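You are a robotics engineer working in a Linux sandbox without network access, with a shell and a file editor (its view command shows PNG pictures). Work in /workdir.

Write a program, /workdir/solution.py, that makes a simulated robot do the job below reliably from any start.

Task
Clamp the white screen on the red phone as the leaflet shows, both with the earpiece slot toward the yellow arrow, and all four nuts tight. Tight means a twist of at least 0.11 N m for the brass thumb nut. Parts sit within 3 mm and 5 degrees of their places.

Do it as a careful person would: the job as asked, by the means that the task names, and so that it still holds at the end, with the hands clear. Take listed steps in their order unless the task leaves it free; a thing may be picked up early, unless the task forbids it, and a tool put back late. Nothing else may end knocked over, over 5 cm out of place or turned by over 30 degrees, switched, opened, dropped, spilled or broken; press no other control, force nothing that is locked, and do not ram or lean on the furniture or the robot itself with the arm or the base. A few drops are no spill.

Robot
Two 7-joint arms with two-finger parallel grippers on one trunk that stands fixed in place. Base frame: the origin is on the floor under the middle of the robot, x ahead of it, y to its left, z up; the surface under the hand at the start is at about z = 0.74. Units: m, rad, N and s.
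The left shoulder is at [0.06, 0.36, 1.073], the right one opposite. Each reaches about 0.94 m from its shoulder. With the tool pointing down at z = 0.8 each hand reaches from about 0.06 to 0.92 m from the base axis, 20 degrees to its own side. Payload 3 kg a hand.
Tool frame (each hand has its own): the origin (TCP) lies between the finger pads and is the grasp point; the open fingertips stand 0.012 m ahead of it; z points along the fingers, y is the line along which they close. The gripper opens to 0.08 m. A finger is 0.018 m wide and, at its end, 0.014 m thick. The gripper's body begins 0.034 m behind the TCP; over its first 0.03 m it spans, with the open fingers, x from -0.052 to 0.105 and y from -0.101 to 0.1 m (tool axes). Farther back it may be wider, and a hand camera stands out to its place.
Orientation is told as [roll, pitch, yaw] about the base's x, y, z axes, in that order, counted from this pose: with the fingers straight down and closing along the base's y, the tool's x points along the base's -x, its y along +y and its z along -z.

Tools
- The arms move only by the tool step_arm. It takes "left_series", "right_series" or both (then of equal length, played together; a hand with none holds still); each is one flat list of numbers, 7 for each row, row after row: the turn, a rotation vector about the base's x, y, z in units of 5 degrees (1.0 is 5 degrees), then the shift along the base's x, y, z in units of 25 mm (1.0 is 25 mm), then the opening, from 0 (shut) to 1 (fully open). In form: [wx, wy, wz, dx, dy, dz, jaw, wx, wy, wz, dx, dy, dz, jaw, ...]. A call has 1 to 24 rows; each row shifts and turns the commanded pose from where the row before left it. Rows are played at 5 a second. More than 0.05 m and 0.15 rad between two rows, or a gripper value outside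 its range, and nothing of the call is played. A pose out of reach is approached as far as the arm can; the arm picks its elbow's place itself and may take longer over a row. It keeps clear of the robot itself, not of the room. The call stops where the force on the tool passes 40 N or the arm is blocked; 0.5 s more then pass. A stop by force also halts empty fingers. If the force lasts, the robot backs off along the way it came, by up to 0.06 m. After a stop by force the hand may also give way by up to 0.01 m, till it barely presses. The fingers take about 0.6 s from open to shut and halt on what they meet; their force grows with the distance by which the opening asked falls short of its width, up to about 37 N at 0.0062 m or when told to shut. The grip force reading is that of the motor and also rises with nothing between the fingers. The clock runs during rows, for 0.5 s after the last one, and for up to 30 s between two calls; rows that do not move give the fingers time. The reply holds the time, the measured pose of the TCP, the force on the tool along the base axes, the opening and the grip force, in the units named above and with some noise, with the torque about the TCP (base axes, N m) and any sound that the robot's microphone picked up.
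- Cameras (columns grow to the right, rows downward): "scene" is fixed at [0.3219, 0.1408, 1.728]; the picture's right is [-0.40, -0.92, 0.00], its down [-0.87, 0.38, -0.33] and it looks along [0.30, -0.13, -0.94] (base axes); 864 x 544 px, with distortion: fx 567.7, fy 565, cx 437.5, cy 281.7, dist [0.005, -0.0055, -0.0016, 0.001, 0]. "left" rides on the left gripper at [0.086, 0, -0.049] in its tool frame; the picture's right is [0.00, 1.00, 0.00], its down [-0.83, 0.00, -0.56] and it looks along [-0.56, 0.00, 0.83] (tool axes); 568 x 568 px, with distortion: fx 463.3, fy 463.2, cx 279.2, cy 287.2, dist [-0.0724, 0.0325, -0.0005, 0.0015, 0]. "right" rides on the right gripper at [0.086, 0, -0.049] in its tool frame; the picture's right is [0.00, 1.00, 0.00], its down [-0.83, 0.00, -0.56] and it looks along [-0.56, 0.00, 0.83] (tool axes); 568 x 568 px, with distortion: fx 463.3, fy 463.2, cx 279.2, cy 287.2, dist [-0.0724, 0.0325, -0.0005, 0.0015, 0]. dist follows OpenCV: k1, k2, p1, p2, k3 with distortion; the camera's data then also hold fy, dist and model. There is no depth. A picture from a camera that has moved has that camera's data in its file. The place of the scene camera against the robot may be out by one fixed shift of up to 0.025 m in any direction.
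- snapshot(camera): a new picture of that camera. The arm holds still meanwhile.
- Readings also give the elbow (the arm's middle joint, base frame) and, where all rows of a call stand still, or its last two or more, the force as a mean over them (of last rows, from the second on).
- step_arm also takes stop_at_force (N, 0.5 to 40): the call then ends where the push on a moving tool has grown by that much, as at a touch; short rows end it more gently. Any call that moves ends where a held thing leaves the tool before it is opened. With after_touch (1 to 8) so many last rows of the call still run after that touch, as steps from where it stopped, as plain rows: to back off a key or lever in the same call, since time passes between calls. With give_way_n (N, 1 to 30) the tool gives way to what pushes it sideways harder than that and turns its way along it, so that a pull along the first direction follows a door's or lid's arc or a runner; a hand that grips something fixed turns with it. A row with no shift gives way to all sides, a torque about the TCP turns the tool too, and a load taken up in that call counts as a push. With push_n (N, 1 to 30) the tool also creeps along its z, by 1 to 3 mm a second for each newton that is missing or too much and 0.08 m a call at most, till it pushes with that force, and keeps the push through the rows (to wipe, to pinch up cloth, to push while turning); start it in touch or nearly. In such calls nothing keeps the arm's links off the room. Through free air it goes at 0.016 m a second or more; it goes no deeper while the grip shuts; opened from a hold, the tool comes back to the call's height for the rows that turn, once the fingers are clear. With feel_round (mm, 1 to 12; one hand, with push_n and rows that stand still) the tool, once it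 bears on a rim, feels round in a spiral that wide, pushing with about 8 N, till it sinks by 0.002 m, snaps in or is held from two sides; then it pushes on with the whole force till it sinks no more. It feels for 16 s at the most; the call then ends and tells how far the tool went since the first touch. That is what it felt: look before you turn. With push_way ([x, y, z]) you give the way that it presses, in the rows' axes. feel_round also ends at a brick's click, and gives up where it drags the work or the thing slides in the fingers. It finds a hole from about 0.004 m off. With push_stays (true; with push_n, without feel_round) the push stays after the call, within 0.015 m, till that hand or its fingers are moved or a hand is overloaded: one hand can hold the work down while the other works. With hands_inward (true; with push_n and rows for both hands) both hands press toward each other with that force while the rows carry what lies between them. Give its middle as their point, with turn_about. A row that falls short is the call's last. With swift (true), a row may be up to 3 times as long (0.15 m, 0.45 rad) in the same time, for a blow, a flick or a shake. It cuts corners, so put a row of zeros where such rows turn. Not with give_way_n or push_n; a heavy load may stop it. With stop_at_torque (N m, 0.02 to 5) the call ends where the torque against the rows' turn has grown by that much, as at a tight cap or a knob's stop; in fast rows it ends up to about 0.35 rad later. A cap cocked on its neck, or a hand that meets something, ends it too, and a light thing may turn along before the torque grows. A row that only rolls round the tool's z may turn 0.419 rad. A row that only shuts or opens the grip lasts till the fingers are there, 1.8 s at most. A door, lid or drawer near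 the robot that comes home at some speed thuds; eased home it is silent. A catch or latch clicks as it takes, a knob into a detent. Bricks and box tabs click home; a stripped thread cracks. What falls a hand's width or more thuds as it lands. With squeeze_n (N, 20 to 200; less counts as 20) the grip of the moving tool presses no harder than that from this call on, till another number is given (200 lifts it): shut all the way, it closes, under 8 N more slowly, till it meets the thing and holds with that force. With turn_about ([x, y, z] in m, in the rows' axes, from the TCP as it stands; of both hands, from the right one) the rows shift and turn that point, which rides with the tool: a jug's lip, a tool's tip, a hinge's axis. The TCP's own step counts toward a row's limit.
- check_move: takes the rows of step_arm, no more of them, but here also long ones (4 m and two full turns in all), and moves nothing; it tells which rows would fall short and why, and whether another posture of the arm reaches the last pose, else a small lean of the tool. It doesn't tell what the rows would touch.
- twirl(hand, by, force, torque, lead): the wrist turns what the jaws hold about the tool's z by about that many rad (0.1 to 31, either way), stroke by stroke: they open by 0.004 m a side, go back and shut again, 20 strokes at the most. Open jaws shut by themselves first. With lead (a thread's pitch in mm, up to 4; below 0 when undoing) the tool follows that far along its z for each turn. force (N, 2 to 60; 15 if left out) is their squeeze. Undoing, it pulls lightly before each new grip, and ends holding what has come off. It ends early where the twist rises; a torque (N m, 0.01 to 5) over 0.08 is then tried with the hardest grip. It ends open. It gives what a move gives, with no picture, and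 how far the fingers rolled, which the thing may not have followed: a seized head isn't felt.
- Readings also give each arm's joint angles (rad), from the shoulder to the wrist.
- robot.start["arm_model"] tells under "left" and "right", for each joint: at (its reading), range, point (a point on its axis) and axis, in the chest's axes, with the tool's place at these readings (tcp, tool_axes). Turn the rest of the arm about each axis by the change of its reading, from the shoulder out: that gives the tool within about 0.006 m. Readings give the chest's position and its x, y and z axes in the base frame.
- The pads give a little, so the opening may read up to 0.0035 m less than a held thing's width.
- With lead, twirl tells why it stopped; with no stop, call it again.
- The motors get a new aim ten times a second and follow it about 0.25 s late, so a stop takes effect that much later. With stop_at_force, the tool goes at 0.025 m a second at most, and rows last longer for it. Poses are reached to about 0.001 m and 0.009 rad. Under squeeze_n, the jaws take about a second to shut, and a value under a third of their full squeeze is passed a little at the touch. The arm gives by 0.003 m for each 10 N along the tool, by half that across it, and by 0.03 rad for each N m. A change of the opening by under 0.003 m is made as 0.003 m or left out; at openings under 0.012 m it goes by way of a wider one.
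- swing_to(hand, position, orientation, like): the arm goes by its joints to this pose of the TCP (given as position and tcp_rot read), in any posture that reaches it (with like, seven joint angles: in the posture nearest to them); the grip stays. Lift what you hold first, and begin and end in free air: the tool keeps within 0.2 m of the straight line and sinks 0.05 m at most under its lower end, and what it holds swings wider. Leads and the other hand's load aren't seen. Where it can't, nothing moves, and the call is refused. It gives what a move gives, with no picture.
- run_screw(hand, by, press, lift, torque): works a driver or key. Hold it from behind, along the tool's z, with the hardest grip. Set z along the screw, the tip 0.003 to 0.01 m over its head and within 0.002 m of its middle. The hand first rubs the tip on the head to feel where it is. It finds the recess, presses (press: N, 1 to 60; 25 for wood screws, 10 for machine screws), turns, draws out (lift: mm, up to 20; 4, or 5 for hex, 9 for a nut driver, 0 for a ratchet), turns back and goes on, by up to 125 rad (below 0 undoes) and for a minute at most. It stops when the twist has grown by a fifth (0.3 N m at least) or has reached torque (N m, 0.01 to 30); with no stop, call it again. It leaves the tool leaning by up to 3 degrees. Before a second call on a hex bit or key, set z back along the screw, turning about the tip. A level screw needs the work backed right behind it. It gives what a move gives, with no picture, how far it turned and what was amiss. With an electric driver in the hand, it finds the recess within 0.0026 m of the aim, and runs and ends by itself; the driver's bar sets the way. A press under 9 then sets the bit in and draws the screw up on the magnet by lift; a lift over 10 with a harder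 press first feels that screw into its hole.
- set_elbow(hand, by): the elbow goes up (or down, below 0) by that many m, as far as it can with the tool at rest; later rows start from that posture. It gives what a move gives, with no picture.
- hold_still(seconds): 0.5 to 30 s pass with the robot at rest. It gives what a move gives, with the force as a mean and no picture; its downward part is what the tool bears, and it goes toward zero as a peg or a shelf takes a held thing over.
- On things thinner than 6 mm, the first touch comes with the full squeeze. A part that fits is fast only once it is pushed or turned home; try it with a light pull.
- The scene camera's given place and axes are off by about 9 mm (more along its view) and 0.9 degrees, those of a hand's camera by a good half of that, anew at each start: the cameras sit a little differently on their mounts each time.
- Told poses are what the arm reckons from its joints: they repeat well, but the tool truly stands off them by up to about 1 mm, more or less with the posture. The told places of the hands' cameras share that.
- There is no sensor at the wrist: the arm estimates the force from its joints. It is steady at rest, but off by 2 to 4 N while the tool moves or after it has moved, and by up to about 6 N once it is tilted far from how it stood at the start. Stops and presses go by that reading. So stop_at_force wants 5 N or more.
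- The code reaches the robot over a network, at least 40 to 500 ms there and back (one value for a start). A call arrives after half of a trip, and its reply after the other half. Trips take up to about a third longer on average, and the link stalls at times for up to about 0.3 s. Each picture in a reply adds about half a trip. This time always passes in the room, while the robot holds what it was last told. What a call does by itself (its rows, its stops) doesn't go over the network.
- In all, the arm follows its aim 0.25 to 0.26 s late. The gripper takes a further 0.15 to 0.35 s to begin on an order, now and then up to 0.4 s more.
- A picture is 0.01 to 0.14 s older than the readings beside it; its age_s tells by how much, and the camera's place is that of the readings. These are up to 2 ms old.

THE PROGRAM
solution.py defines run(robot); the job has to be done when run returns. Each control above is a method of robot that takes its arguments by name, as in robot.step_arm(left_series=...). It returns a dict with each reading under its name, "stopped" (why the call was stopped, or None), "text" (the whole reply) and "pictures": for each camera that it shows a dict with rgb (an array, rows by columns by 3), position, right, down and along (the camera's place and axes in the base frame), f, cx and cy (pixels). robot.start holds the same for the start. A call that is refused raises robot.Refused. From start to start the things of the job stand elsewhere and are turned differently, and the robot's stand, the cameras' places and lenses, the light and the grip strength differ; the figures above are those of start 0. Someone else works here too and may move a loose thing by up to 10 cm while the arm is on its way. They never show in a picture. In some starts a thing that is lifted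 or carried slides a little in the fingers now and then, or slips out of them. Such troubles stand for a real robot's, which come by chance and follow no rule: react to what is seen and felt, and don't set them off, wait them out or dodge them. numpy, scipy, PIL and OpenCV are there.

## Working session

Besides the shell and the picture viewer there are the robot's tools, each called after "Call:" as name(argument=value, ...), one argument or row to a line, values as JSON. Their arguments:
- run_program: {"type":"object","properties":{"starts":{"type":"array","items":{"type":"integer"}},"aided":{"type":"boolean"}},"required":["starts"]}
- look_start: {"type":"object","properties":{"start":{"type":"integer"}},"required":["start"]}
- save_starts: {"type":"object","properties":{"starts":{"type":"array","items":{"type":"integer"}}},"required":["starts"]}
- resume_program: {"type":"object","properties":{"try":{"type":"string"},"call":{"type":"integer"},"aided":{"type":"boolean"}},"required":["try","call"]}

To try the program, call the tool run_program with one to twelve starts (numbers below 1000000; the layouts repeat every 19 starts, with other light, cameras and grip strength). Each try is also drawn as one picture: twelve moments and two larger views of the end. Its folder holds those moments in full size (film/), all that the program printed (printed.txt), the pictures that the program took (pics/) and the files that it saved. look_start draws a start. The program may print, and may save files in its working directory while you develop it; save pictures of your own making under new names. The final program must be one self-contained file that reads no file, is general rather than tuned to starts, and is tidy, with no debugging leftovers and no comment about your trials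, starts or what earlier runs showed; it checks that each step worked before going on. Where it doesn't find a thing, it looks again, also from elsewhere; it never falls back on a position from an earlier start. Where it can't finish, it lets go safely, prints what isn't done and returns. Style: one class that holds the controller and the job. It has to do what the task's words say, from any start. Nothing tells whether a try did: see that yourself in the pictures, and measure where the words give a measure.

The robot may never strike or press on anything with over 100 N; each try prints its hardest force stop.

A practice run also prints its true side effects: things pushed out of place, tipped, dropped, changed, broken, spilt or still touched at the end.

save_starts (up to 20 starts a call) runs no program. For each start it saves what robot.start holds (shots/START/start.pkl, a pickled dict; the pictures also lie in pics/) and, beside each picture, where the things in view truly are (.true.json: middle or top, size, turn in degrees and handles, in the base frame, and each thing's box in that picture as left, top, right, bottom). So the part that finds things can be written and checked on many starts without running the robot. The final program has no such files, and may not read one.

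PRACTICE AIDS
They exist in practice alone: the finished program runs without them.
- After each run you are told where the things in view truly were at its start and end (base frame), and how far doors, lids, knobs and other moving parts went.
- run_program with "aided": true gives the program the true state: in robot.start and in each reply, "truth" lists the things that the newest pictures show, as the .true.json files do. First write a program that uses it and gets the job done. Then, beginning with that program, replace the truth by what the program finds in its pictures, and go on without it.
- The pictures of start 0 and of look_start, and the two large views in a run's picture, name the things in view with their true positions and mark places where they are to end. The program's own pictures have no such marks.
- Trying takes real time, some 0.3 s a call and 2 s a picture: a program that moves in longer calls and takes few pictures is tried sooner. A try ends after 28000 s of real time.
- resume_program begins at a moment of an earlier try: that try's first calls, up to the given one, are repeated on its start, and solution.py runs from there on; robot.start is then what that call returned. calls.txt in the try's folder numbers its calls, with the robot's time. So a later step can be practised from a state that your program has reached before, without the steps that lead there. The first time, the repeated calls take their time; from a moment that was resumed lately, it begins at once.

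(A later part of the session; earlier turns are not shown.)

```bash
cd /workdir; for s in 1 3 8 16 18 5 27 14; do echo "== $s"; grep  "twirl -> (8\|nut before" runs/019_start$s/trace.txt | sed -e 's/tool \[.*gap/gap/' -e 's/TRUE \[[^]]*\]//g' -e 's/tilt[0-9.]*//g' | paste - - | cut -c1-220; done
```

```text
== 1
 1775.8  twirl -> (8, 0.2) (0.209, True) strokes 2 j7 -0.169 left gap 0.0367 F[0.8, 0.2, 0.1] TWIST	 1776.7  nut before   yaw54.0  after   yaw41.0 
 1795.1  twirl -> (8, 0.2) (0.384, True) strokes 2 j7 -0.091 left gap 0.0367 F[0.8, -0.6, 2.0] TWIST	 1796.2  nut before   yaw54.0  after   yaw43.0 
 1814.5  twirl -> (8, 0.2) (0.192, True) strokes 2 j7 0.147 left gap 0.0347 F[-0.1, 1.0, 0.9] TWIST	 1815.7  nut before   yaw71.0  after   yaw54.0 
 1837.5  twirl -> (8, 0.2) (0.367, True) strokes 2 j7 -0.159 left gap 0.0367 F[-1.0, 0.2, 0.4] TWIST	 1838.5  nut before   yaw54.0  after   yaw44.0 
 1861.1  twirl -> (8, 0.2) (0.384, True) strokes 2 j7 -0.194 left gap 0.0367 F[0.6, -0.1, 0.0] TWIST	 1862.0  nut before   yaw41.0  after   yaw39.0 
 1884.6  twirl -> (8, 0.2) (0.384, True) strokes 2 j7 -0.133 left gap 0.0367 F[-0.7, 0.3, 0.5] TWIST	 1885.8  nut before   yaw43.0  after   yaw40.0 
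 1905.0  twirl -> (8, 0.2) (0.209, True) strokes 2 j7 0.119 left gap 0.0367 F[0.0, 1.0, -0.2] TWIST	 1906.2  nut before   yaw54.0  after   yaw52.0 
 1928.7  twirl -> (8, 0.2) (0.384, True) strokes 2 j7 -0.202 left gap 0.0367 F[1.3, -1.0, 0.7] TWIST	 1929.7  nut before   yaw44.0  after   yaw41.0 
== 3
 1821.7  twirl -> (8, 0.2) (0.192, True) strokes 2 j7 0.197 left gap 0.0348 F[-1.8, -0.9, -0.4] TWIST	 1822.8  nut before   yaw116.0  after   yaw98.0 
 1845.1  twirl -> (8, 0.2) (0.977, True) strokes 2 j7 0.473 left gap 0.0369 F[-1.3, 0.0, -0.9] TWIST	 1846.3  nut before   yaw172.0  after   yaw158.0 
 1869.3  twirl -> (8, 0.2) (0.803, True) strokes 2 j7 0.625 left gap 0.0369 F[-1.4, 0.4, -1.7] TWIST	 1870.6  nut before   yaw89.0  after   yaw73.0 
 1913.0  twirl -> (8, 0.2) (4.224, True) strokes 5 j7 -0.684 left gap 0.0357 F[1.1, -0.9, -1.1] TWIST	 1914.1  nut before   yaw-16.0  after   yaw-35.0 
 1940.0  twirl -> (8, 0.2) (0.209, True) strokes 2 j7 0.161 left gap 0.0368 F[-1.6, -1.2, -0.7] TWIST	 1941.1  nut before   yaw98.0  after   yaw95.0 
 1960.5  twirl -> (8, 0.2) (0.0, True) strokes 2 j7 0.445 left gap 0.0348 F[-1.9, -0.3, 0.8] TWIST	 1961.7  nut before   yaw158.0  after   yaw156.0 
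 2002.9  twirl -> (8, 0.2) (4.433, True) strokes 5 j7 -0.925 left gap 0.0352 F[0.7, 0.6, 0.7] TWIST	 2004.0  nut before   yaw73.0  after   yaw68.0 
 2057.4  twirl -> (8, 0.2) (4.224, True) strokes 5 j7 -0.648 left gap 0.0359 F[-1.0, 0.0, 0.8] TWIST	 2058.6  nut before   yaw-35.0  after   yaw-39.0 
== 8
 1804.4  twirl -> (8, 0.2) (0.209, True) strokes 2 j7 0.328 left gap 0.0358 F[-0.4, -1.3, 1.2] TWIST	 1805.3  nut before   yaw164.0  after   yaw150.0 
 1830.3  twirl -> (8, 0.2) (0.96, True) strokes 2 j7 0.457 left gap 0.0369 F[0.2, -1.4, 1.6] TWIST	 1831.4  nut before   yaw-125.0  after   yaw-167.0 
 1855.2  twirl -> (8, 0.2) (0.977, True) strokes 2 j7 0.675 left gap 0.0349 F[0.7, -2.6, -0.3] TWIST	 1856.3  nut before   yaw154.0  after   yaw112.0 
 1888.9  twirl -> (8, 0.2) (1.955, True) strokes 4 j7 -1.97 left gap 0.0347 F[0.3, -1.3, 0.3] TWIST	 1889.8  nut before   yaw-108.0  after   yaw-125.0 
 1911.6  twirl -> (8, 0.2) (0.035, True) strokes 2 j7 -2.389 left gap 0.0358 F[0.8, -2.3, -1.1] TWIST	 1912.5  nut before   yaw150.0  after   yaw147.0 
 1933.5  twirl -> (8, 0.2) (0.192, True) strokes 2 j7 -2.574 left gap 0.0358 F[-1.2, -2.1, -0.7] TWIST	 1934.5  nut before   yaw-167.0  after   yaw-170.0 
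 1956.2  twirl -> (8, 0.2) (0.017, True) strokes 2 j7 -2.225 left gap 0.0349 F[0.3, -2.6, -0.2] TWIST	 1957.3  nut before   yaw112.0  after   yaw110.0 
 1975.0  twirl -> (8, 0.2) (0.209, True) strokes 2 j7 -2.625 left gap 0.0367 F[0.7, -1.8, -0.3] TWIST	 1976.0  nut before   yaw-125.0  after   yaw-127.0 
== 16
 1576.8  twirl -> (8, 0.2) (0.384, True) strokes 2 j7 -1.721 right gap 0.0369 F[-0.2, -0.6, 2.6] TWIST	 1577.5  nut before   yaw-84.0  after   yaw-98.0 
 1595.0  twirl -> (8, 0.2) (0.209, True) strokes 2 j7 -2.131 right gap 0.0353 F[-1.5, -0.5, 1.3] TWIST	 1595.8  nut before   yaw-17.0  after   yaw-34.0 
 1612.5  twirl -> (8, 0.2) (0.367, True) strokes 2 j7 -1.883 right gap 0.0359 F[-0.4, 0.1, 0.4] TWIST	 1613.4  nut before   yaw-77.0  after   yaw-92.0 
 1635.9  twirl -> (8, 0.2) (0.925, True) strokes 2 j7 -1.408 right gap 0.0352 F[-1.0, 0.3, 0.3] TWIST	 1636.7  nut before   yaw30.0  after   yaw14.0 
 1658.4  twirl -> (8, 0.2) (0.803, True) strokes 2 j7 -2.365 right gap 0.0369 F[-0.4, -0.5, 0.5] TWIST	 1659.2  nut before   yaw-98.0  after   yaw-101.0 
 1679.7  twirl -> (8, 0.2) (0.192, True) strokes 2 j7 -2.105 right gap 0.0363 F[0.0, 1.3, -0.8] TWIST	 1680.5  nut before   yaw-34.0  after   yaw-35.0 
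 1700.1  twirl -> (8, 0.2) (0.384, True) strokes 2 j7 -1.826 right gap 0.0369 F[0.4, 0.0, 0.0] TWIST	 1700.8  nut before   yaw-92.0  after   yaw-95.0 
 1717.3  twirl -> (8, 0.2) (0.192, True) strokes 2 j7 -2.185 right gap 0.0359 F[-0.2, 0.9, 1.0] TWIST	 1718.1  nut before   yaw14.0  after   yaw11.0 
== 18
 1719.5  twirl -> (8, 0.2) (0.96, True) strokes 2 j7 0.333 left gap 0.0368 F[-1.3, -0.2, 3.4] TWIST	 1720.5  nut before   yaw132.0  after   yaw116.0 
 1743.8  twirl -> (8, 0.2) (0.367, True) strokes 2 j7 -0.019 left gap 0.0358 F[-1.3, 0.2, 2.4] TWIST	 1745.0  nut before   yaw146.0  after   yaw134.0 
 1762.2  twirl -> (8, 0.2) (0.192, True) strokes 2 j7 0.159 left gap 0.0352 F[-0.3, 1.3, 2.7] TWIST	 1763.4  nut before   yaw-151.0  after   yaw-168.0 
 1781.3  twirl -> (8, 0.2) (0.035, True) strokes 2 j7 0.077 left gap 0.0348 F[-0.6, 1.5, 1.1] TWIST	 1782.4  nut before   yaw68.0  after   yaw55.0 
 1804.3  twirl -> (8, 0.2) (0.035, True) strokes 2 j7 0.229 left gap 0.0356 F[-1.8, -0.8, 2.5] TWIST	 1805.3  nut before   yaw116.0  after   yaw116.0 
 1829.8  twirl -> (8, 0.2) (0.384, True) strokes 2 j7 -0.084 left gap 0.0368 F[0.2, -1.2, 2.2] TWIST	 1831.0  nut before   yaw134.0  after   yaw130.0 
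 1850.2  twirl -> (8, 0.2) (0.192, True) strokes 2 j7 0.208 left gap 0.0358 F[-2.2, -1.2, 2.3] TWIST	 1851.3  nut before   yaw-168.0  after   yaw-170.0 
 1874.0  twirl -> (8, 0.2) (0.209, True) strokes 2 j7 0.024 left gap 0.0358 F[0.9, -1.3, -0.3] TWIST	 1875.2  nut before   yaw55.0  after   yaw53.0 
== 5
 1645.8  twirl -> (8, 0.2) (0.733, True) strokes 2 j7 0.663 left gap 0.0369 F[0.5, 0.2, -0.6] TWIST	 1646.9  nut before   yaw50.0  after   yaw34.0 
 1680.6  twirl -> (8, 0.2) (0.192, True) strokes 2 j7 0.71 right gap 0.0348 F[1.6, -0.7, 2.1] TWIST	 1681.8  nut before   yaw68.0  after   yaw50.0 
 1705.4  twirl -> (8, 0.2) (0.209, True) strokes 2 j7 0.691 right gap 0.0348 F[1.7, 0.1, 2.4] TWIST	 1706.4  nut before   yaw118.0  after   yaw103.0 
 1729.2  twirl -> (8, 0.2) (0.977, True) strokes 2 j7 0.485 right gap 0.0369 F[1.7, -0.6, 2.2] TWIST	 1730.4  nut before   yaw128.0  after   yaw114.0 
 1753.0  twirl -> (8, 0.2) (0.035, True) strokes 2 j7 0.637 right gap 0.0361 F[0.8, -0.1, 2.0] TWIST	 1754.1  nut before   yaw34.0  after   yaw34.0 
 1773.3  twirl -> (8, 0.2) (0.209, True) strokes 2 j7 0.747 right gap 0.0369 F[1.6, -0.7, 1.5] TWIST	 1774.6  nut before   yaw51.0  after   yaw48.0 
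 1798.5  twirl -> (8, 0.2) (0.192, True) strokes 2 j7 0.67 right gap 0.0359 F[1.3, -0.7, 1.9] TWIST	 1799.6  nut before   yaw103.0  after   yaw101.0 
 1823.0  twirl -> (8, 0.2) (0.017, True) strokes 2 j7 0.534 right gap 0.0348 F[1.0, -1.3, 1.0] TWIST	 1824.2  nut before   yaw114.0  after   yaw112.0 
== 27
 1667.8  twirl -> (8, 0.2) (0.192, True) strokes 2 j7 0.401 left gap 0.0349 F[0.4, -0.1, -0.4] TWIST	 1668.7  nut before   yaw160.0  after   yaw145.0 
 1687.1  twirl -> (8, 0.2) (0.192, True) strokes 2 j7 0.412 left gap 0.0349 F[1.6, 1.4, -2.5] TWIST	 1688.2  nut before   yaw-153.0  after   yaw-169.0 
 1709.0  twirl -> (8, 0.2) (0.96, True) strokes 2 j7 0.688 left gap 0.037 F[2.3, 0.9, -0.7] TWIST	 1709.9  nut before   yaw131.0  after   yaw114.0 
 1731.3  twirl -> (8, 0.2) (0.192, True) strokes 2 j7 0.351 left gap 0.0349 F[2.8, 1.2, -0.8] TWIST	 1732.4  nut before   yaw-109.0  after   yaw-124.0 
 1749.4  twirl -> (8, 0.2) (0.192, True) strokes 2 j7 0.367 left gap 0.037 F[1.2, 0.6, -2.1] TWIST	 1750.3  nut before   yaw145.0  after   yaw144.0 
 1769.3  twirl -> (8, 0.2) (0.192, True) strokes 2 j7 0.386 left gap 0.0359 F[0.3, 2.2, -1.3] TWIST	 1770.3  nut before   yaw-169.0  after   yaw-170.0 
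 1786.6  twirl -> (8, 0.2) (0.035, True) strokes 2 j7 0.661 left gap 0.0349 F[1.0, 1.9, -0.9] TWIST	 1787.5  nut before   yaw114.0  after   yaw111.0 
 1809.7  twirl -> (8, 0.2) (0.192, True) strokes 2 j7 0.311 left gap 0.0359 F[-0.1, 0.8, -0.4] TWIST	 1810.5  nut before   yaw-124.0  after   yaw-125.0 
== 14
 1587.1  twirl -> (8, 0.2) (0.192, True) strokes 2 j7 0.895 right gap 0.035 F[0.4, -1.4, -1.1] TWIST	 1588.0  nut before   yaw-111.0  after   yaw-127.0 
 1611.6  twirl -> (8, 0.2) (0.925, True) strokes 2 j7 1.424 right gap 0.035 F[-0.2, -1.2, -1.2] TWIST	 1612.5  nut before   yaw-16.0  after   yaw-31.0 
 1636.8  twirl -> (8, 0.2) (0.925, True) strokes 2 j7 1.485 right gap 0.0354 F[0.5, -1.3, -1.2] TWIST	 1637.6  nut before   yaw120.0  after   yaw104.0 
 1659.5  twirl -> (8, 0.2) (0.192, True) strokes 2 j7 0.965 right gap 0.036 F[0.1, 0.0, -0.9] TWIST	 1660.3  nut before   yaw106.0  after   yaw91.0 
 1677.6  twirl -> (8, 0.2) (0.209, True) strokes 2 j7 0.946 right gap 0.0371 F[1.0, -0.1, 0.5] TWIST	 1678.6  nut before   yaw-127.0  after   yaw-130.0 
 1699.5  twirl -> (8, 0.2) (0.192, True) strokes 2 j7 0.696 right gap 0.036 F[0.4, -0.2, 0.1] TWIST	 1700.3  nut before   yaw-31.0  after   yaw-33.0 
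 1720.9  twirl -> (8, 0.2) (0.192, True) strokes 2 j7 0.761 right gap 0.036 F[-0.1, -0.4, -0.5] TWIST	 1721.8  nut before   yaw104.0  after   yaw102.0 
 1744.2  twirl -> (8, 0.2) (0.384, True) strokes 2 j7 1.059 right gap 0.0371 F[0.7, -1.4, -0.6] TWIST	 1745.0  nut before   yaw91.0  after   yaw86.0 
```

```bash
cd /workdir; grep -n twirl runs/019_start2/calls.txt | tail -6 | cut -c1-300; tail -30 runs/019_start2/calls.txt | cut -c1-200 | head -22; sed -n 232,250p runs/019_start2/trace.txt | cut -c1-250; cat dev/build.py; ls dev
```

```text
417:417 1609.9 s twirl
428:428 1636.6 s twirl
434:434 1680.5 s twirl
441:441 1701.7 s twirl
451:451 1751.6 s twirl
457:457 1822.0 s twirl
450 1711.1 s step_arm
451 1751.6 s twirl
452 1752.5 s step_arm
453 1752.6 s snapshot
454 1752.8 s snapshot
455 1754.6 s step_arm
456 1756.6 s step_arm
457 1822.0 s twirl
458 1822.9 s step_arm
459 1823.7 s step_arm
460 1824.6 s step_arm
461 1825.8 s step_arm
462 1826.7 s step_arm
463 1827.5 s step_arm
464 1828.3 s step_arm
465 1829.8 s step_arm
466 1830.7 s step_arm
467 1831.5 s step_arm
468 1832.3 s step_arm
469 1833.8 s step_arm
470 1834.6 s step_arm
471 1835.5 s step_arm
   >>> done: fitting the nuts
 1616.6    fit follow_clamp clamp moved [ 1.6 -1.7 -0. ] [0.  0.  0.1] sup 0.58 pic 80
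 1616.6  follow_clamp -> [1.6, -1.7, -0.0] yaw0.1 
 1622.8  lower -> 0.0 left tool [-33.3, -44.1, 66.5] yaw-90.1  gap 0.036 F[0.0, -0.1, 1.7] 
 1636.6  twirl -> (8, 0.2) (0.192, True) strokes 2 j7 0.304 left tool [-34.9, -43.9, 66.3] yaw-102.8  gap 0.0348 F[-0.1, 0.1, -0.5] TWIST
 1637.6  nut before  TRUE [-35, -45, 57] yaw161.0 tilt0 after  TRUE [-35, -45, 57] yaw145.0 tilt0
 1641.9  lower -> 0.1 left tool [37.6, 40.0, 66.6] yaw-90.0  gap 0.0348 F[1.0, -0.2, 1.0] 
 1680.5  twirl -> (8, 0.2) (4.887, True) strokes 5 j7 -1.168 left tool [37.0, 40.5, 66.5] yaw164.8  gap 0.0353 F[1.3, -0.2, -0.2] TWIST
 1681.4  nut before  TRUE [37, 40, 57] yaw-108.0 tilt0 after  TRUE [37, 39, 57] yaw-123.0 tilt0
 1687.9  lower -> -0.4 left tool [38.7, -43.7, 66.1] yaw-90.0  gap 0.0353 F[0.3, -1.0, 1.1] 
 1701.7  twirl -> (8, 0.2) (0.035, True) strokes 2 j7 0.428 left tool [37.3, -43.8, 66.5] yaw-99.8  gap 0.0348 F[-1.1, -0.7, 0.0] TWIST
 1702.5  nut before  TRUE [37, -45, 57] yaw156.0 tilt0 after  TRUE [37, -45, 57] yaw148.0 tilt0
 1706.9  lower -> -0.4 left tool [-34.5, 40.5, 66.1] yaw-90.0  gap 0.0348 F[1.1, -0.3, 0.1] 
 1751.6  twirl -> (8, 0.2) (6.44, True) strokes 5 j7 -2.587 left tool [-34.8, 39.9, 66.7] yaw79.9  gap 0.0348 F[0.0, -0.3, 0.7] TWIST
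 1752.5  nut before  TRUE [-35, 39, 57] yaw28.0 tilt0 after  TRUE [-35, 40, 57] yaw13.0 tilt0
 1756.6  lower -> 0.1 left tool [-34.2, -43.7, 66.6] yaw89.9  gap 0.0348 F[0.6, -1.0, -0.3] 
 1822.0  twirl -> (8, 0.2) (4.433, False) strokes 10 j7 -3.663 left tool [-36.1, -43.3, 68.3] yaw-5.6  gap 0.0365 F[-1.0, -0.1, -0.3] 
   >>> the left arm fell short
 1824.6  recover left tool [-36.1, -43.3, 68.3] yaw-5.6  gap 0.0365 F[-1.0, -0.1, -0.3] 
import sys,os
d='/workdir/dev/src/'
s=''.join(open(d+f).read() for f in sorted(os.listdir(d),key=lambda f:f.replace('_','0')) if f.endswith('.py'))
o=dict(DROP=0,FAST=0,SEED=0); o.update(a.split('=') for a in sys.argv[1:] if '=' in a)
if 'plain' not in sys.argv: s+='\n'+''.join(f'{k} = {v}\n' for k,v in o.items())+open('/workdir/dev/trace.py').read()
compile(s,'solution.py','exec'); open('/workdir/solution.py','w').write(s); print(len(s.splitlines()),'lines',o)
__pycache__
a.png
b.png
build.py
cal0.npy
collect.py
ed.py
fit0.py
lib0.py
m0.png
m1.png
m2.png
m3.png
m4.png
mont.py
off.py
show.py
src
src_014
src_015
src_016
t1.py
t10.py
t11.py
t12.py
t13.py
t14.py
t15.py
t16.py
t17.py
t18.py
t2.py
t3.py
t4.py
t5.py
t6.py
t7.py
t8.py
t9.py
trace.py
truth.py
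```

```bash
cd /workdir; grep -n "========" runs/019_start13/trace.txt | cut -c1-100 | head -40; awk '/done: fitting the plate/{f=1} f' runs/019_start13/trace.txt | grep -v "fit \|set_gap\|check_hold\|unwind" | cut -c1-230 | head -70
```

```text
26:  129.8  advance ======== green pad [0]
42:  166.8  advance ======== phone [0]
56:  198.3  advance ======== screen [0]
70:  225.0  advance ======== orange pad [0]
84:  249.6  advance ======== plate [0]
95:  275.6  advance ======== plate [0]
110:  316.0  advance ======== bar [0, 1]
122:  359.4  advance ======== bar [0, 1]
136:  413.5  advance ======== bar [1]
148:  456.4  advance ======== bar [1]
162:  507.6  advance ======== bar [1]
174:  550.0  advance ======== bar [1]
186:  591.9  advance ======== bar [1]
200:  639.7  advance ======== bar [1]
212:  683.0  advance ======== bar [1]
226:  733.5  advance ======== bar [1]
238:  775.9  advance ======== bar [1]
250:  817.0  advance ======== bar [1]
264:  866.4  advance ======== bar [1]
276:  910.5  advance ======== bar [1]
288:  954.6  advance ======== bar [1]
302: 1005.1  advance ======== bar [1]
314: 1045.3  advance ======== bar [1]
326: 1085.7  advance ======== bar [1]
340: 1135.9  advance ======== bar [1]
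352: 1176.4  advance ======== bar [1]
364: 1220.0  advance ======== bar [1]
378: 1271.2  advance ======== bar [1]
   >>> done: fitting the plate
  316.0  advance ======== bar [0, 1]
  324.4    locate -> bar [284.4, -179.5, 1.8] yaw179.9 z[0.0, 1.0, -0.03] sup 0.72 pics [42, 43] TRUE [283, -179, 2] yaw178.0 tilt90
  324.4    carry_out bar left cost 7.37 take [284.4, -179.5, 14.7] yaw179.9  gap 0.024 skew 0.03 goal [250.0, -210.0, 3.0] yaw180.0 z[-0.0, -0.95, 0.32] seat None
  343.9        lower -> 0.0 left tool [284.6, -180.0, 14.7] yaw-179.9  gap 0.0237 F[1.7, 0.2, 2.1] 
  349.1      pick -> left tool [284.0, -179.9, 25.6] yaw-179.9  gap 0.0083 F[2.9, 0.6, 1.6]  hold [0.1, 0.0, 12.8] yaw0.1 z[0.0, -1.0, 0.0]
  353.8      lower -> -1.3 left tool [250.0, -205.8, 15.3] yaw-180.0 z[0.01, -0.32, -0.95] gap 0.0083 F[1.6, -1.2, 0.3] 
  353.8      let_go [250.1, -210.4, 1.7] yaw179.8 z[-0.0, -0.95, 0.31]
  359.4  advance ======== bar [0, 1]
  376.5    locate -> bar [166.3, 53.6, 4.6] yaw-177.5 z[-0.01, -0.03, 1.0] sup 0.67 pics [46, 47] TRUE [168, 53, 4] yaw-177.0 tilt0
  376.5    carry_out bar right cost 0.25 take [166.3, 53.6, 15.8] yaw2.5  gap 0.030 skew 0.00 goal [-36.0, 0.0, 47.5] yaw90.0  seat 0
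  393.0        lower -> -0.5 right tool [165.7, 54.0, 15.3] yaw2.2  gap 0.0298 F[-0.9, -1.2, 0.9] 
  399.2      pick -> right tool [166.4, 54.0, 27.1] yaw2.7  gap 0.0148 F[-1.9, 0.1, 0.3]  hold [-0.1, 0.0, 11.7] yaw-179.9 
  409.8      lower -> -0.4 right tool [-35.8, -0.2, 59.0] yaw-90.0  gap 0.0148 F[-0.8, 0.0, -0.8] 
  409.8      let_go [-35.7, -0.1, 47.1] yaw89.9 
  413.5    seated -> True bar
  413.5  advance ======== bar [1]
  422.4    locate -> bar [249.3, -195.9, 1.6] yaw179.9 z[0.0, 1.0, 0.02] sup 0.71 pics [51, 52] TRUE [251, -196, 2] yaw-52.0 tilt90
  422.4    carry_out bar right cost 6.53 take [249.3, -195.9, 14.5] yaw-0.1  gap 0.023 skew 0.02 goal [225.0, -210.0, 3.1] yaw180.0 z[0.0, 0.92, 0.39] seat None
  440.9        lower -> 0.2 right tool [249.3, -196.9, 14.7] yaw-0.1  gap 0.0231 F[-1.2, -0.7, 0.9] 
  445.2      pick -> right tool [249.4, -195.4, 26.3] yaw-0.1  gap 0.0083 F[-0.8, 0.4, 1.0]  hold [0.2, 0.0, 12.9] yaw180.0 z[-0.0, -1.0, 0.0]
  450.9      lower -> -0.2 right tool [224.4, -215.1, 15.6] yaw0.1 z[-0.01, 0.4, -0.92] gap 0.0083 F[-0.7, -0.8, -1.5] 
  450.9      let_go [224.1, -209.6, 2.9] yaw-179.8 z[-0.0, 0.92, 0.4]
  456.4  advance ======== bar [1]
  471.7    locate -> bar [224.3, -228.3, 1.9] yaw180.0 z[0.0, 1.0, 0.02] sup 0.67 pics [55, 56] TRUE [225, -229, 2] yaw0.0 tilt90
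  471.7    carry_out bar right cost 6.40 take [224.3, -228.3, 11.8] yaw-0.0  gap 0.023 skew 0.02 goal [200.0, -210.0, 3.0] yaw180.0 z[0.0, 0.95, 0.32] seat None
  491.0        lower -> -0.8 right tool [223.7, -228.6, 11.0] yaw0.5  gap 0.0235 F[-0.7, 0.6, 0.2] 
  497.4      pick -> right tool [223.8, -228.6, 23.8] yaw0.4  gap 0.0083 F[-1.3, -0.7, 0.0]  hold [0.4, 0.0, 10.1] yaw-179.8 z[0.0, -1.0, 0.0]
  502.1      lower -> -1.2 right tool [200.5, -213.3, 12.5] yaw-0.2 z[0.0, 0.31, -0.95] gap 0.0083 F[-0.6, 0.5, -1.8] 
  502.1      let_go [200.4, -209.8, 1.8] yaw179.7 z[0.01, 0.95, 0.31]
  507.6  advance ======== bar [1]
  515.5    locate -> bar [201.5, -227.9, 1.5] yaw-179.8 z[-0.0, 1.0, -0.0] sup 0.65 pics [59, 60] TRUE [202, -228, 2] yaw-165.0 tilt90
  515.5    carry_out bar right cost 7.03 take [201.5, -227.9, 11.4] yaw0.2  gap 0.023 skew 0.00 goal [175.0, -210.0, 3.0] yaw180.0 z[-0.0, -0.95, 0.32] seat None
  535.3        lower -> -1.5 right tool [200.7, -227.5, 9.9] yaw0.1  gap 0.023 F[-0.2, -1.4, 2.4] 
  539.5      pick -> right tool [200.8, -228.7, 23.8] yaw0.1  gap 0.0083 F[-2.0, -2.4, -1.2]  hold [0.0, 0.0, 9.8] yaw-179.9 z[-0.0, 1.0, 0.0]
  544.3      lower -> -1.1 right tool [175.3, -206.4, 12.2] yaw-0.1 z[0.0, -0.32, -0.95] gap 0.0083 F[-0.5, -0.7, 0.9] 
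  544.3      let_go [175.1, -209.8, 2.0] yaw179.7 z[-0.0, -0.95, 0.32]
  550.0  advance ======== bar [1]
  557.8    locate -> bar [175.4, -193.9, 1.6] yaw179.6 z[0.01, 1.0, 0.04] sup 0.73 pics [63, 64] TRUE [177, -194, 2] yaw91.0 tilt90
  557.8    carry_out bar right cost 6.60 take [175.4, -193.9, 14.4] yaw-0.4  gap 0.024 skew 0.04 goal [150.0, -210.0, 3.1] yaw180.0 z[0.0, 0.92, 0.39] seat None
  578.1        lower -> -1.3 right tool [174.2, -193.7, 13.1] yaw-0.1  gap 0.0232 F[0.7, -1.3, 0.4] 
  581.3      pick -> right tool [175.1, -194.1, 26.5] yaw-0.1  gap 0.0083 F[-0.3, -0.7, -1.8]  hold [-0.1, 0.0, 12.9] yaw-179.9 z[0.0, -1.0, -0.0]
  586.2      lower -> -0.9 right tool [150.2, -215.3, 14.7] yaw0.1 z[0.0, 0.39, -0.92] gap 0.0083 F[-0.1, 1.0, -0.9] 
  586.2      let_go [149.9, -210.0, 2.2] yaw-179.9 z[-0.0, 0.92, 0.39]
  591.9  advance ======== bar [1]
  607.5    locate -> bar [150.1, -228.5, 2.1] yaw179.9 z[0.0, 1.0, 0.03] sup 0.66 pics [67, 68] TRUE [151, -229, 2] yaw-10.0 tilt90
  607.5    carry_out bar right cost 6.40 take [150.1, -228.5, 12.0] yaw-0.1  gap 0.024 skew 0.03 goal [125.0, -210.0, 3.0] yaw180.0 z[0.0, 0.95, 0.32] seat None
  626.0        lower -> -0.4 right tool [148.9, -228.4, 11.6] yaw-0.1  gap 0.0237 F[-0.2, -0.4, 1.7] 
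  629.3      pick -> right tool [150.0, -228.7, 23.5] yaw0.4  gap 0.0083 F[-0.7, -1.2, 0.7]  hold [-0.1, 0.0, 9.6] yaw179.8 z[-0.0, -1.0, 0.0]
  634.1      lower -> -0.4 right tool [125.3, -214.0, 12.9] yaw-0.7 z[0.0, 0.31, -0.95] gap 0.0083 F[-1.1, 1.0, -0.2] 
  634.1      let_go [124.7, -210.6, 2.6] yaw179.6 z[0.01, 0.95, 0.31]
  639.7  advance ======== bar [1]
  646.8    locate -> bar [125.2, -228.7, 1.7] yaw179.6 z[0.01, 1.0, 0.0] sup 0.66 pics [71, 72] TRUE [126, -229, 2] yaw179.0 tilt90
  646.8    carry_out bar right cost 6.22 take [125.2, -228.7, 11.7] yaw-0.4  gap 0.023 skew 0.00 goal [125.0, -230.0, 3.0] yaw180.0 z[0.0, 0.95, 0.32] seat None
  666.3        lower -> -0.7 right tool [123.7, -228.7, 11.0] yaw-0.6  gap 0.0232 F[-0.3, -0.4, -0.9] 
  672.6      pick -> right tool [124.3, -229.3, 23.3] yaw-0.7  gap 0.0083 F[-1.8, 0.3, 0.3]  hold [-0.1, 0.0, 10.2] yaw-179.6 z[0.01, -1.0, 0.0]
  677.4      lower -> -1.4 right tool [125.1, -234.0, 11.6] yaw0.5 z[-0.0, 0.32, -0.95] gap 0.0083 F[-0.7, 0.5, -1.0] 
  677.4      let_go [125.0, -230.7, 1.6] yaw-179.8 z[-0.0, 0.95, 0.32]
  683.0  advance ======== bar [1]
  698.2    locate -> bar [126.5, -248.1, 2.4] yaw-179.8 z[-0.0, 1.0, 0.03] sup 0.67 pics [75, 76] TRUE [127, -249, 2] yaw1.0 tilt90
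  698.2    carry_out bar right cost 6.43 take [126.5, -248.1, 12.3] yaw0.2  gap 0.024 skew 0.03 goal [100.0, -210.0, 3.0] yaw180.0 z[0.0, 0.95, 0.32] seat None
  717.0        lower -> -0.5 right tool [126.4, -248.9, 11.8] yaw0.8  gap 0.0239 F[-1.1, 0.1, 0.3] 
  723.1      pick -> right tool [126.8, -249.1, 24.0] yaw0.8  gap 0.0083 F[-0.8, 0.3, -0.4]  hold [0.0, 0.0, 9.5] yaw-179.7 z[0.0, -1.0, -0.0]
  727.9      lower -> -0.8 right tool [100.1, -212.7, 12.7] yaw-0.1 z[0.0, 0.31, -0.95] gap 0.0083 F[-0.5, 0.6, -1.0] 
  727.9      let_go [99.6, -209.3, 2.2] yaw179.6 z[0.01, 0.95, 0.32]
  733.5  advance ======== bar [1]
  740.6    locate -> bar [100.4, -227.6, 1.7] yaw-179.9 z[-0.0, 1.0, -0.0] sup 0.65 pics [79, 80] TRUE [101, -228, 2] yaw-106.0 tilt90
  740.6    carry_out bar right cost 6.25 take [100.4, -227.6, 11.6] yaw0.1  gap 0.023 skew 0.00 goal [100.0, -210.0, 3.0] yaw180.0 z[-0.0, -0.95, 0.32] seat None
  761.4        lower -> -0.8 right tool [99.5, -226.9, 10.8] yaw0.1  gap 0.023 F[-0.8, -1.5, 1.3] 
  765.5      pick -> right tool [100.2, -227.7, 22.9] yaw0.1  gap 0.0083 F[-1.6, -1.0, -1.9]  hold [0.1, 0.0, 10.1] yaw-179.9 z[-0.0, 1.0, -0.0]
```

```bash
cd /workdir; cat runs/019_start4/printed.txt | head; awk '/done: fitting the phone/{f=1} f' runs/019_start4/trace.txt | grep -v "check_hold\|unwind" | cut -c1-250 | head -60; cat dev/show.py | head -40
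```

```text
the screen slipped out
the fingers did not close on the screen
stopped, since a screen could not be fitted; not done: fitting the screen, fitting the orange pad, fitting the plate, fitting the bars, fitting the nuts, tightening the nuts
end t 704.0 cpu 159
   >>> done: fitting the phone
  213.6  advance ======== screen [0]
  213.6    carry_out screen left cost 0.30 take [-205.5, -109.2, 19.3] yaw-180.0  gap 0.069 skew 0.00 goal [0.0, 0.0, 28.5] yaw0.0  seat 0
  217.0        fit pick screen moved [ 0.2 -0.2  0.2] [ 0.  -0.1 -0.1] sup 0.82 pic 29
  223.6        lower -> -1.4 left tool [-205.3, -109.1, 17.9] yaw180.0  gap 0.0688 F[1.1, 2.7, 1.3] 
  230.4        set_gap -> 0.000: gap 0.0535 force 22.2
  231.4      pick -> left tool [-205.4, -109.6, 31.4] yaw180.0  gap 0.0535 F[2.1, 3.9, 0.4]  hold [0.4, 0.0, 9.6] yaw-180.0 
  233.1    carry_out RAISED RuntimeError('the screen slipped out') left tool [-177.4, -40.4, 39.8] yaw179.9  gap 0.0 F[-0.4, 2.6, 0.1] the held thing left the tool
   >>> the screen slipped out
  233.1  recover left tool [-177.4, -40.4, 39.8] yaw179.9  gap 0.0 F[-0.4, 2.6, 0.1] the held thing left the tool
  234.7    set_gap -> 0.011: gap 0.011 force 0.0
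  242.9    locate -> screen [-194.4, -81.4, 8.7] yaw-0.2 z[0.0, 0.27, 0.96] sup 0.82 pics [30, 31] TRUE [-195, -81, 9] yaw-90.0 tilt16
  251.3    locate -> screen [-194.6, -81.6, 9.0] yaw-0.2 z[-0.0, 0.27, 0.96] sup 0.78 pics [31, 32] TRUE [-195, -81, 9] yaw-90.0 tilt16
  264.9      fit follow_clamp clamp moved [-0.   0.1  0. ] [-0. -0. -0.] sup 0.58 pic 33
  264.9    follow_clamp -> [0.0, 0.0, 0.0] yaw0.0 
  264.9  advance ======== screen [0]
  264.9    make_room screen
  264.9      slide [-25.   0.   0.] follows True tool [-230.9, -81.4, 26.0] yaw179.8 
  273.2        lower -> -2.8 left tool [-231.5, -80.8, 23.2] yaw179.5  gap 0.003 F[2.0, 2.2, -0.9] TOUCH
  277.1      slide -> left tool [-254.2, -80.4, 89.8] yaw179.5  gap 0.003 F[-0.2, 3.9, 0.5] 
  277.1  advance ======== screen [0]
  283.3    locate -> screen [-217.8, -81.6, 9.4] yaw-0.1 z[0.0, 0.27, 0.96] sup 0.82 pics [35, 36] TRUE [-218, -82, 9] yaw-90.0 tilt16
  283.3    make_room screen
  283.3      slide [25. -0.  0.] follows True tool [-181.5, -81.6, 26.7] yaw179.9 
  296.9        lower -> -3.7 left tool [-180.9, -80.5, 23.0] yaw-179.9  gap 0.0043 F[-0.5, 3.6, 0.0] TOUCH
  300.9      slide -> left tool [-156.3, -79.3, 90.7] yaw-179.8  gap 0.0043 F[0.8, 1.3, 1.6] 
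  300.9  advance ======== screen [0]
  307.1    locate -> screen [-194.5, -81.2, 9.1] yaw-0.3 z[0.0, 0.27, 0.96] sup 0.81 pics [37, 38] TRUE [-195, -81, 9] yaw-90.0 tilt16
  307.1    make_room screen
  307.1      slide [-25.   0.   0.] follows True tool [-230.8, -81.1, 26.3] yaw179.7 
  320.5        lower -> -3.0 left tool [-230.6, -80.1, 23.3] yaw179.9  gap 0.005 F[-1.7, 0.0, -0.2] TOUCH
  324.4      slide -> left tool [-253.8, -79.1, 90.0] yaw179.9  gap 0.0047 F[0.8, 3.2, -0.2] 
  324.4  advance ======== screen [0]
  330.4    locate -> screen [-216.4, -80.9, 9.4] yaw-0.2 z[0.0, 0.27, 0.96] sup 0.81 pics [39, 40] TRUE [-217, -81, 9] yaw-90.0 tilt15
  330.4    make_room screen
  330.4      slide [25. -0.  0.] follows True tool [-180.1, -81.1, 26.6] yaw179.8 
  344.9        lower -> -3.2 left tool [-179.9, -80.1, 23.4] yaw179.8  gap 0.0037 F[-0.7, 1.8, 1.3] TOUCH
  348.8      slide -> left tool [-156.7, -78.7, 91.2] yaw179.8  gap 0.0037 F[0.9, 1.2, -0.4] 
  348.8  advance ======== screen [0]
  355.2    locate -> screen [-194.8, -80.6, 8.8] yaw0.0 z[0.0, 0.26, 0.96] sup 0.82 pics [41, 42] TRUE [-195, -81, 9] yaw-90.0 tilt15
  355.2    make_room screen
  355.2      slide [-25.  -0.   0.] follows True tool [-231.1, -80.7, 26.0] yaw-180.0 
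  368.9        lower -> -2.7 left tool [-230.9, -80.7, 23.3] yaw-179.9  gap 0.004 F[2.4, 2.6, 2.2] TOUCH
  371.9      slide -> left tool [-256.5, -80.9, 88.1] yaw-179.9  gap 0.004 F[0.0, 2.8, -0.1] 
  371.9  advance ======== screen [0]
  377.8    locate -> screen [-217.8, -80.2, 8.9] yaw0.2 z[-0.0, 0.26, 0.97] sup 0.82 pics [43, 44] TRUE [-219, -80, 9] yaw-90.0 tilt15
  377.8    make_room screen
  377.8      slide [25.  0.  0.] follows True tool [-181.5, -80.2, 26.0] yaw-179.8 
  391.3        lower -> -3.0 left tool [-182.6, -80.0, 23.0] yaw-179.9  gap 0.0037 F[1.8, 1.4, 1.3] TOUCH
  395.2      slide -> left tool [-158.2, -79.9, 89.7] yaw-179.8  gap 0.0037 F[-2.0, 2.7, -1.4] 
  395.2  advance ======== screen [0]
  401.6    locate -> screen [-195.0, -79.2, 8.2] yaw-0.0 z[-0.0, 0.25, 0.97] sup 0.81 pics [45, 46] TRUE [-196, -79, 8] yaw-90.0 tilt15
  401.6    make_room screen
  401.6      slide [-25.   0.   0.] follows True tool [-231.3, -79.2, 25.2] yaw180.0 
  414.4        lower -> -1.8 left tool [-232.3, -80.0, 23.4] yaw-179.9  gap 0.0032 F[0.4, 1.2, 3.1] TOUCH
  418.4      slide -> left tool [-255.9, -78.7, 90.4] yaw-179.9  gap 0.0032 F[1.4, 2.4, -0.3] 
  418.4  advance ======== screen [0]
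  424.3    locate -> screen [-217.0, -78.8, 8.8] yaw-0.2 z[0.0, 0.25, 0.97] sup 0.81 pics [47, 48] TRUE [-218, -79, 8] yaw-90.0 tilt14
  424.3    make_room screen
  424.3      slide [25. -0.  0.] follows True tool [-180.7, -78.9, 25.7] yaw179.8 
exec(open('/workdir/dev/off.py').read())
def load(run):
    D=pickle.load(open(f'/workdir/runs/{run}/views.pkl','rb')); j=job(); j.mount=D['mount']; return j,D
def get(j,D,n):
    d=dict(D['views'][n]); d['shot']={**d['shot'],'rgb':cv2.imdecode(d['shot']['rgb'],1)}; j.lens=dict(d['lens']); j.clamp=d['clamp']; j.nudge=d.get('nudge',np.eye(4)); j.parts=[SimpleNamespace(**{'snags':[],'drift':0.,**p}) for p in d['parts']]; j.rests=d.get('rests',{}); j.rests=j.rests if isinstance(j.rests,dict) else dict(zip(('green pad','orange pad','screen','phone','plate'),j.rests))
    return view(j,d)
def full(j,v,kind=None,T=None,T2=None,boxes=[]):
    im=v.shot['rgb'][:,:,::-1].copy()
    for P,col in ((T2,(255,0,0)),(T,(0,0,255))):
        if P is None: continue
        f=j.edges(v,kind,P,.001,boxes); u,w=j.pixels(v,f.points)
        for a,b,k in zip(u,w,f.weight): cv2.circle(im,(int(round(a*8)),int(round(b*8))),9,col if k>0 else (0,255,255),-1,cv2.LINE_AA,3)
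    return im
if __name__=='__main__':
    j,D=load(sys.argv[1]); ims=[]
    for n in map(int,sys.argv[2:]):
        v=get(j,D,n); F=[f for f in D['fits'] if f['number']==n]; f=max(F,key=lambda f:f['sup']) if F else None
        im=full(j,v,f['kind'],f['place']) if f else full(j,v)
        cv2.putText(im,f"{n} {f['who']+' %.2f'%f['sup'] if f else ''}",(5,20),0,.7,(255,255,0),2); ims.append(im)
    mont(ims,'/workdir/dev/m1.png',min(len(ims),3),1 if len(ims)<4 else .8)
```

```bash
cd /workdir; awk '/done: fitting the phone/{f=1} f' runs/019_start4/trace.txt | grep -v "check_hold\|unwind" | cut -c1-250 | tail -42; sed -n 9,23p runs/019_start4/trace.txt | cut -c1-120; python3 dev/show.py 019_start4 30 31 32
```

```text
  542.6        lower -> -1.3 left tool [-179.0, -76.1, 23.4] yaw179.6  gap 0.004 F[0.5, 1.6, 1.9] TOUCH
  545.5      slide -> left tool [-154.5, -76.6, 88.2] yaw179.6  gap 0.004 F[0.9, 2.5, -0.6] 
  545.5  advance ======== screen [0]
  551.5    locate -> screen [-193.6, -75.8, 7.6] yaw-0.1 z[0.0, 0.22, 0.97] sup 0.82 pics [57, 58] TRUE [-194, -76, 8] yaw-90.0 tilt13
  551.5    make_room screen
  551.5      slide [-25.   0.   0.] follows True tool [-229.9, -75.7, 24.2] yaw179.9 
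  565.8        lower -> -1.0 left tool [-229.0, -76.3, 23.2] yaw-179.9  gap 0.0037 F[-0.4, 0.4, 2.4] TOUCH
  569.8      slide -> left tool [-252.7, -76.4, 89.9] yaw-179.9  gap 0.0035 F[0.1, 1.9, -1.2] 
  569.8  advance ======== screen [0]
  576.0    locate -> screen [-216.4, -75.9, 8.2] yaw-0.4 z[0.0, 0.23, 0.97] sup 0.82 pics [59, 60] TRUE [-217, -76, 8] yaw-90.0 tilt13
  576.0    make_room screen
  576.0      slide [25. -0.  0.] follows True tool [-180.1, -76.2, 24.8] yaw179.6 
  591.0        lower -> -1.6 left tool [-180.1, -75.8, 23.2] yaw179.4  gap 0.005 F[0.5, 1.6, 0.2] TOUCH
  594.9      slide -> left tool [-155.9, -74.2, 91.1] yaw179.5  gap 0.0047 F[0.0, 1.3, -1.9] 
  594.9  advance ======== screen [0]
  601.3    locate -> screen [-192.5, -74.8, 7.7] yaw-0.2 z[0.0, 0.22, 0.98] sup 0.82 pics [61, 62] TRUE [-193, -75, 8] yaw-90.0 tilt13
  601.3    make_room screen
  601.3      slide [-25.   0.   0.] follows True tool [-228.8, -74.7, 24.3] yaw179.8 
  616.5        lower -> -1.0 left tool [-229.0, -74.1, 23.3] yaw179.8  gap 0.004 F[-0.1, 0.9, 1.5] TOUCH
  620.5      slide -> left tool [-251.2, -73.0, 90.4] yaw179.8  gap 0.004 F[-0.3, 0.5, 0.2] 
  620.5  advance ======== screen [0]
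  626.7    locate -> screen [-214.4, -72.9, 7.5] yaw-0.5 z[-0.0, 0.21, 0.98] sup 0.81 pics [63, 64] TRUE [-215, -73, 7] yaw-90.0 tilt12
  626.7    carry_out screen left cost 4.43 take [-214.4, -72.9, 17.1] yaw179.5 z[-0.61, -0.03, -0.79] gap 0.073 skew 0.18 goal [-125.0, -230.0, -1.5] yaw0.0  seat None
  636.7        fit pick screen moved [ 0.1  0.4 -0.1] [-0. -0.  0.] sup 0.83 pic 65
  643.7        lower -> -0.3 left tool [-214.0, -72.4, 16.8] yaw179.6 z[-0.61, -0.04, -0.79] gap 0.0727 F[1.3, 1.5, 1.1] TOUCH
  650.7          PLAY {'squeeze_n': 20} stopped in row 1 (left hand): the force on the tool passed its limit at 40 N (the readings are from after the stop); the commanded pose is now the measured one left tool [-211.5, -74.7, 31.0] yaw179.9 z[-0.62, 
  650.7        set_gap -> 0.000: gap 0.0205 force 21.4
  650.7      pick RAISED RuntimeError('the fingers did not close on the screen') left tool [-211.5, -74.7, 31.0] yaw179.9 z[-0.62, -0.02, -0.79] gap 0.0205 F[-0.6, 1.2, 9.4] the force on the tool passed its limit at 40 N (the readings are from after 
   >>> the fingers did not close on the screen
  650.7  recover left tool [-211.5, -74.7, 31.0] yaw179.9 z[-0.62, -0.02, -0.79] gap 0.0205 F[-0.6, 1.2, 9.4] the force on the tool passed its limit at 40 N (the readings are from after the stop)
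  652.8    set_gap -> 0.032: gap 0.0312 force 0.1
  655.0  advance ======== screen [0]
  661.8    locate -> screen [-212.6, -63.0, 6.5] yaw0.6 z[-0.0, 0.17, 0.99] sup 0.82 pics [66, 67] TRUE [-213, -63, 6] yaw-89.0 tilt10
  661.8    carry_out screen left cost 2.77 take [-212.6, -63.0, 13.0] yaw-179.4  gap 0.073 skew 0.17 goal [-125.0, -230.0, -1.5] yaw0.0  seat None
  670.9        fit pick screen moved [ 0.2  0.1 -0.4] [0. 0. 0.] sup 0.80 pic 68
  678.1        lower -> -0.9 left tool [-211.5, -63.1, 12.1] yaw-179.4  gap 0.073 F[1.2, 1.9, 0.7] TOUCH
  685.2        set_gap -> 0.000: gap 0.053 force 22.1
  686.2      pick -> left tool [-212.5, -62.7, 24.6] yaw-179.0  gap 0.053 F[1.4, 2.2, 0.5]  hold [-0.0, 0.0, 7.2] yaw179.9 
  692.9      lower -> 1.7 left tool [-124.8, -229.9, 6.9] yaw179.7  gap 0.053 F[1.9, 1.8, -1.1] TOUCH
  692.9      let_go [-124.7, -229.9, 0.2] yaw-0.2 
  694.5        set_gap -> 0.064: gap 0.064 force 0.1
   >>> stopped, since a screen could not be fitted; not done: fitting the screen, fitting the orange pad, fitting the plate, fitting the bars, fitting the nuts, tightening the nuts
  120.6    locate -> green pad [-204.9, -8.9, 10.9] yaw-179.8  sup 0.60 pics [17, 18] TRUE [-205, -9, 10] yaw-90.0 tilt0
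  127.5    locate -> plate [-204.2, 90.8, 13.1] yaw-179.6 z[0.02, -0.01, 1.0] sup 0.75 pics [19, 20] TRUE [-205, 91, 12]
  138.3    locate -> screen [-205.5, -109.2, 10.3] yaw0.0  sup 0.82 pics [21, 22] TRUE [-206, -109, 10] yaw-90.0 tilt0
  138.3  survey -> 
            green pad [-204.9, -8.9, 10.4] yaw-179.8 
            orange pad [204.9, -10.1, 10.3] yaw179.7 
            phone [205.4, -110.3, 11.8] yaw0.1 
            screen [-205.5, -109.2, 9.3] yaw0.0 
            plate [-204.2, 90.8, 11.8] yaw-179.6 
            bar [312.3, 144.5, 4.1] yaw-143.8 
            bar [74.0, 113.8, 4.4] yaw167.7 
            nut [-119.1, -76.3, 9.0] yaw90.0 
            nut [47.8, -254.5, 8.9] yaw90.0 
            nut [-45.8, 99.8, 8.9] yaw90.0 
            nut [121.3, -180.2, 8.9] yaw90.0 
```

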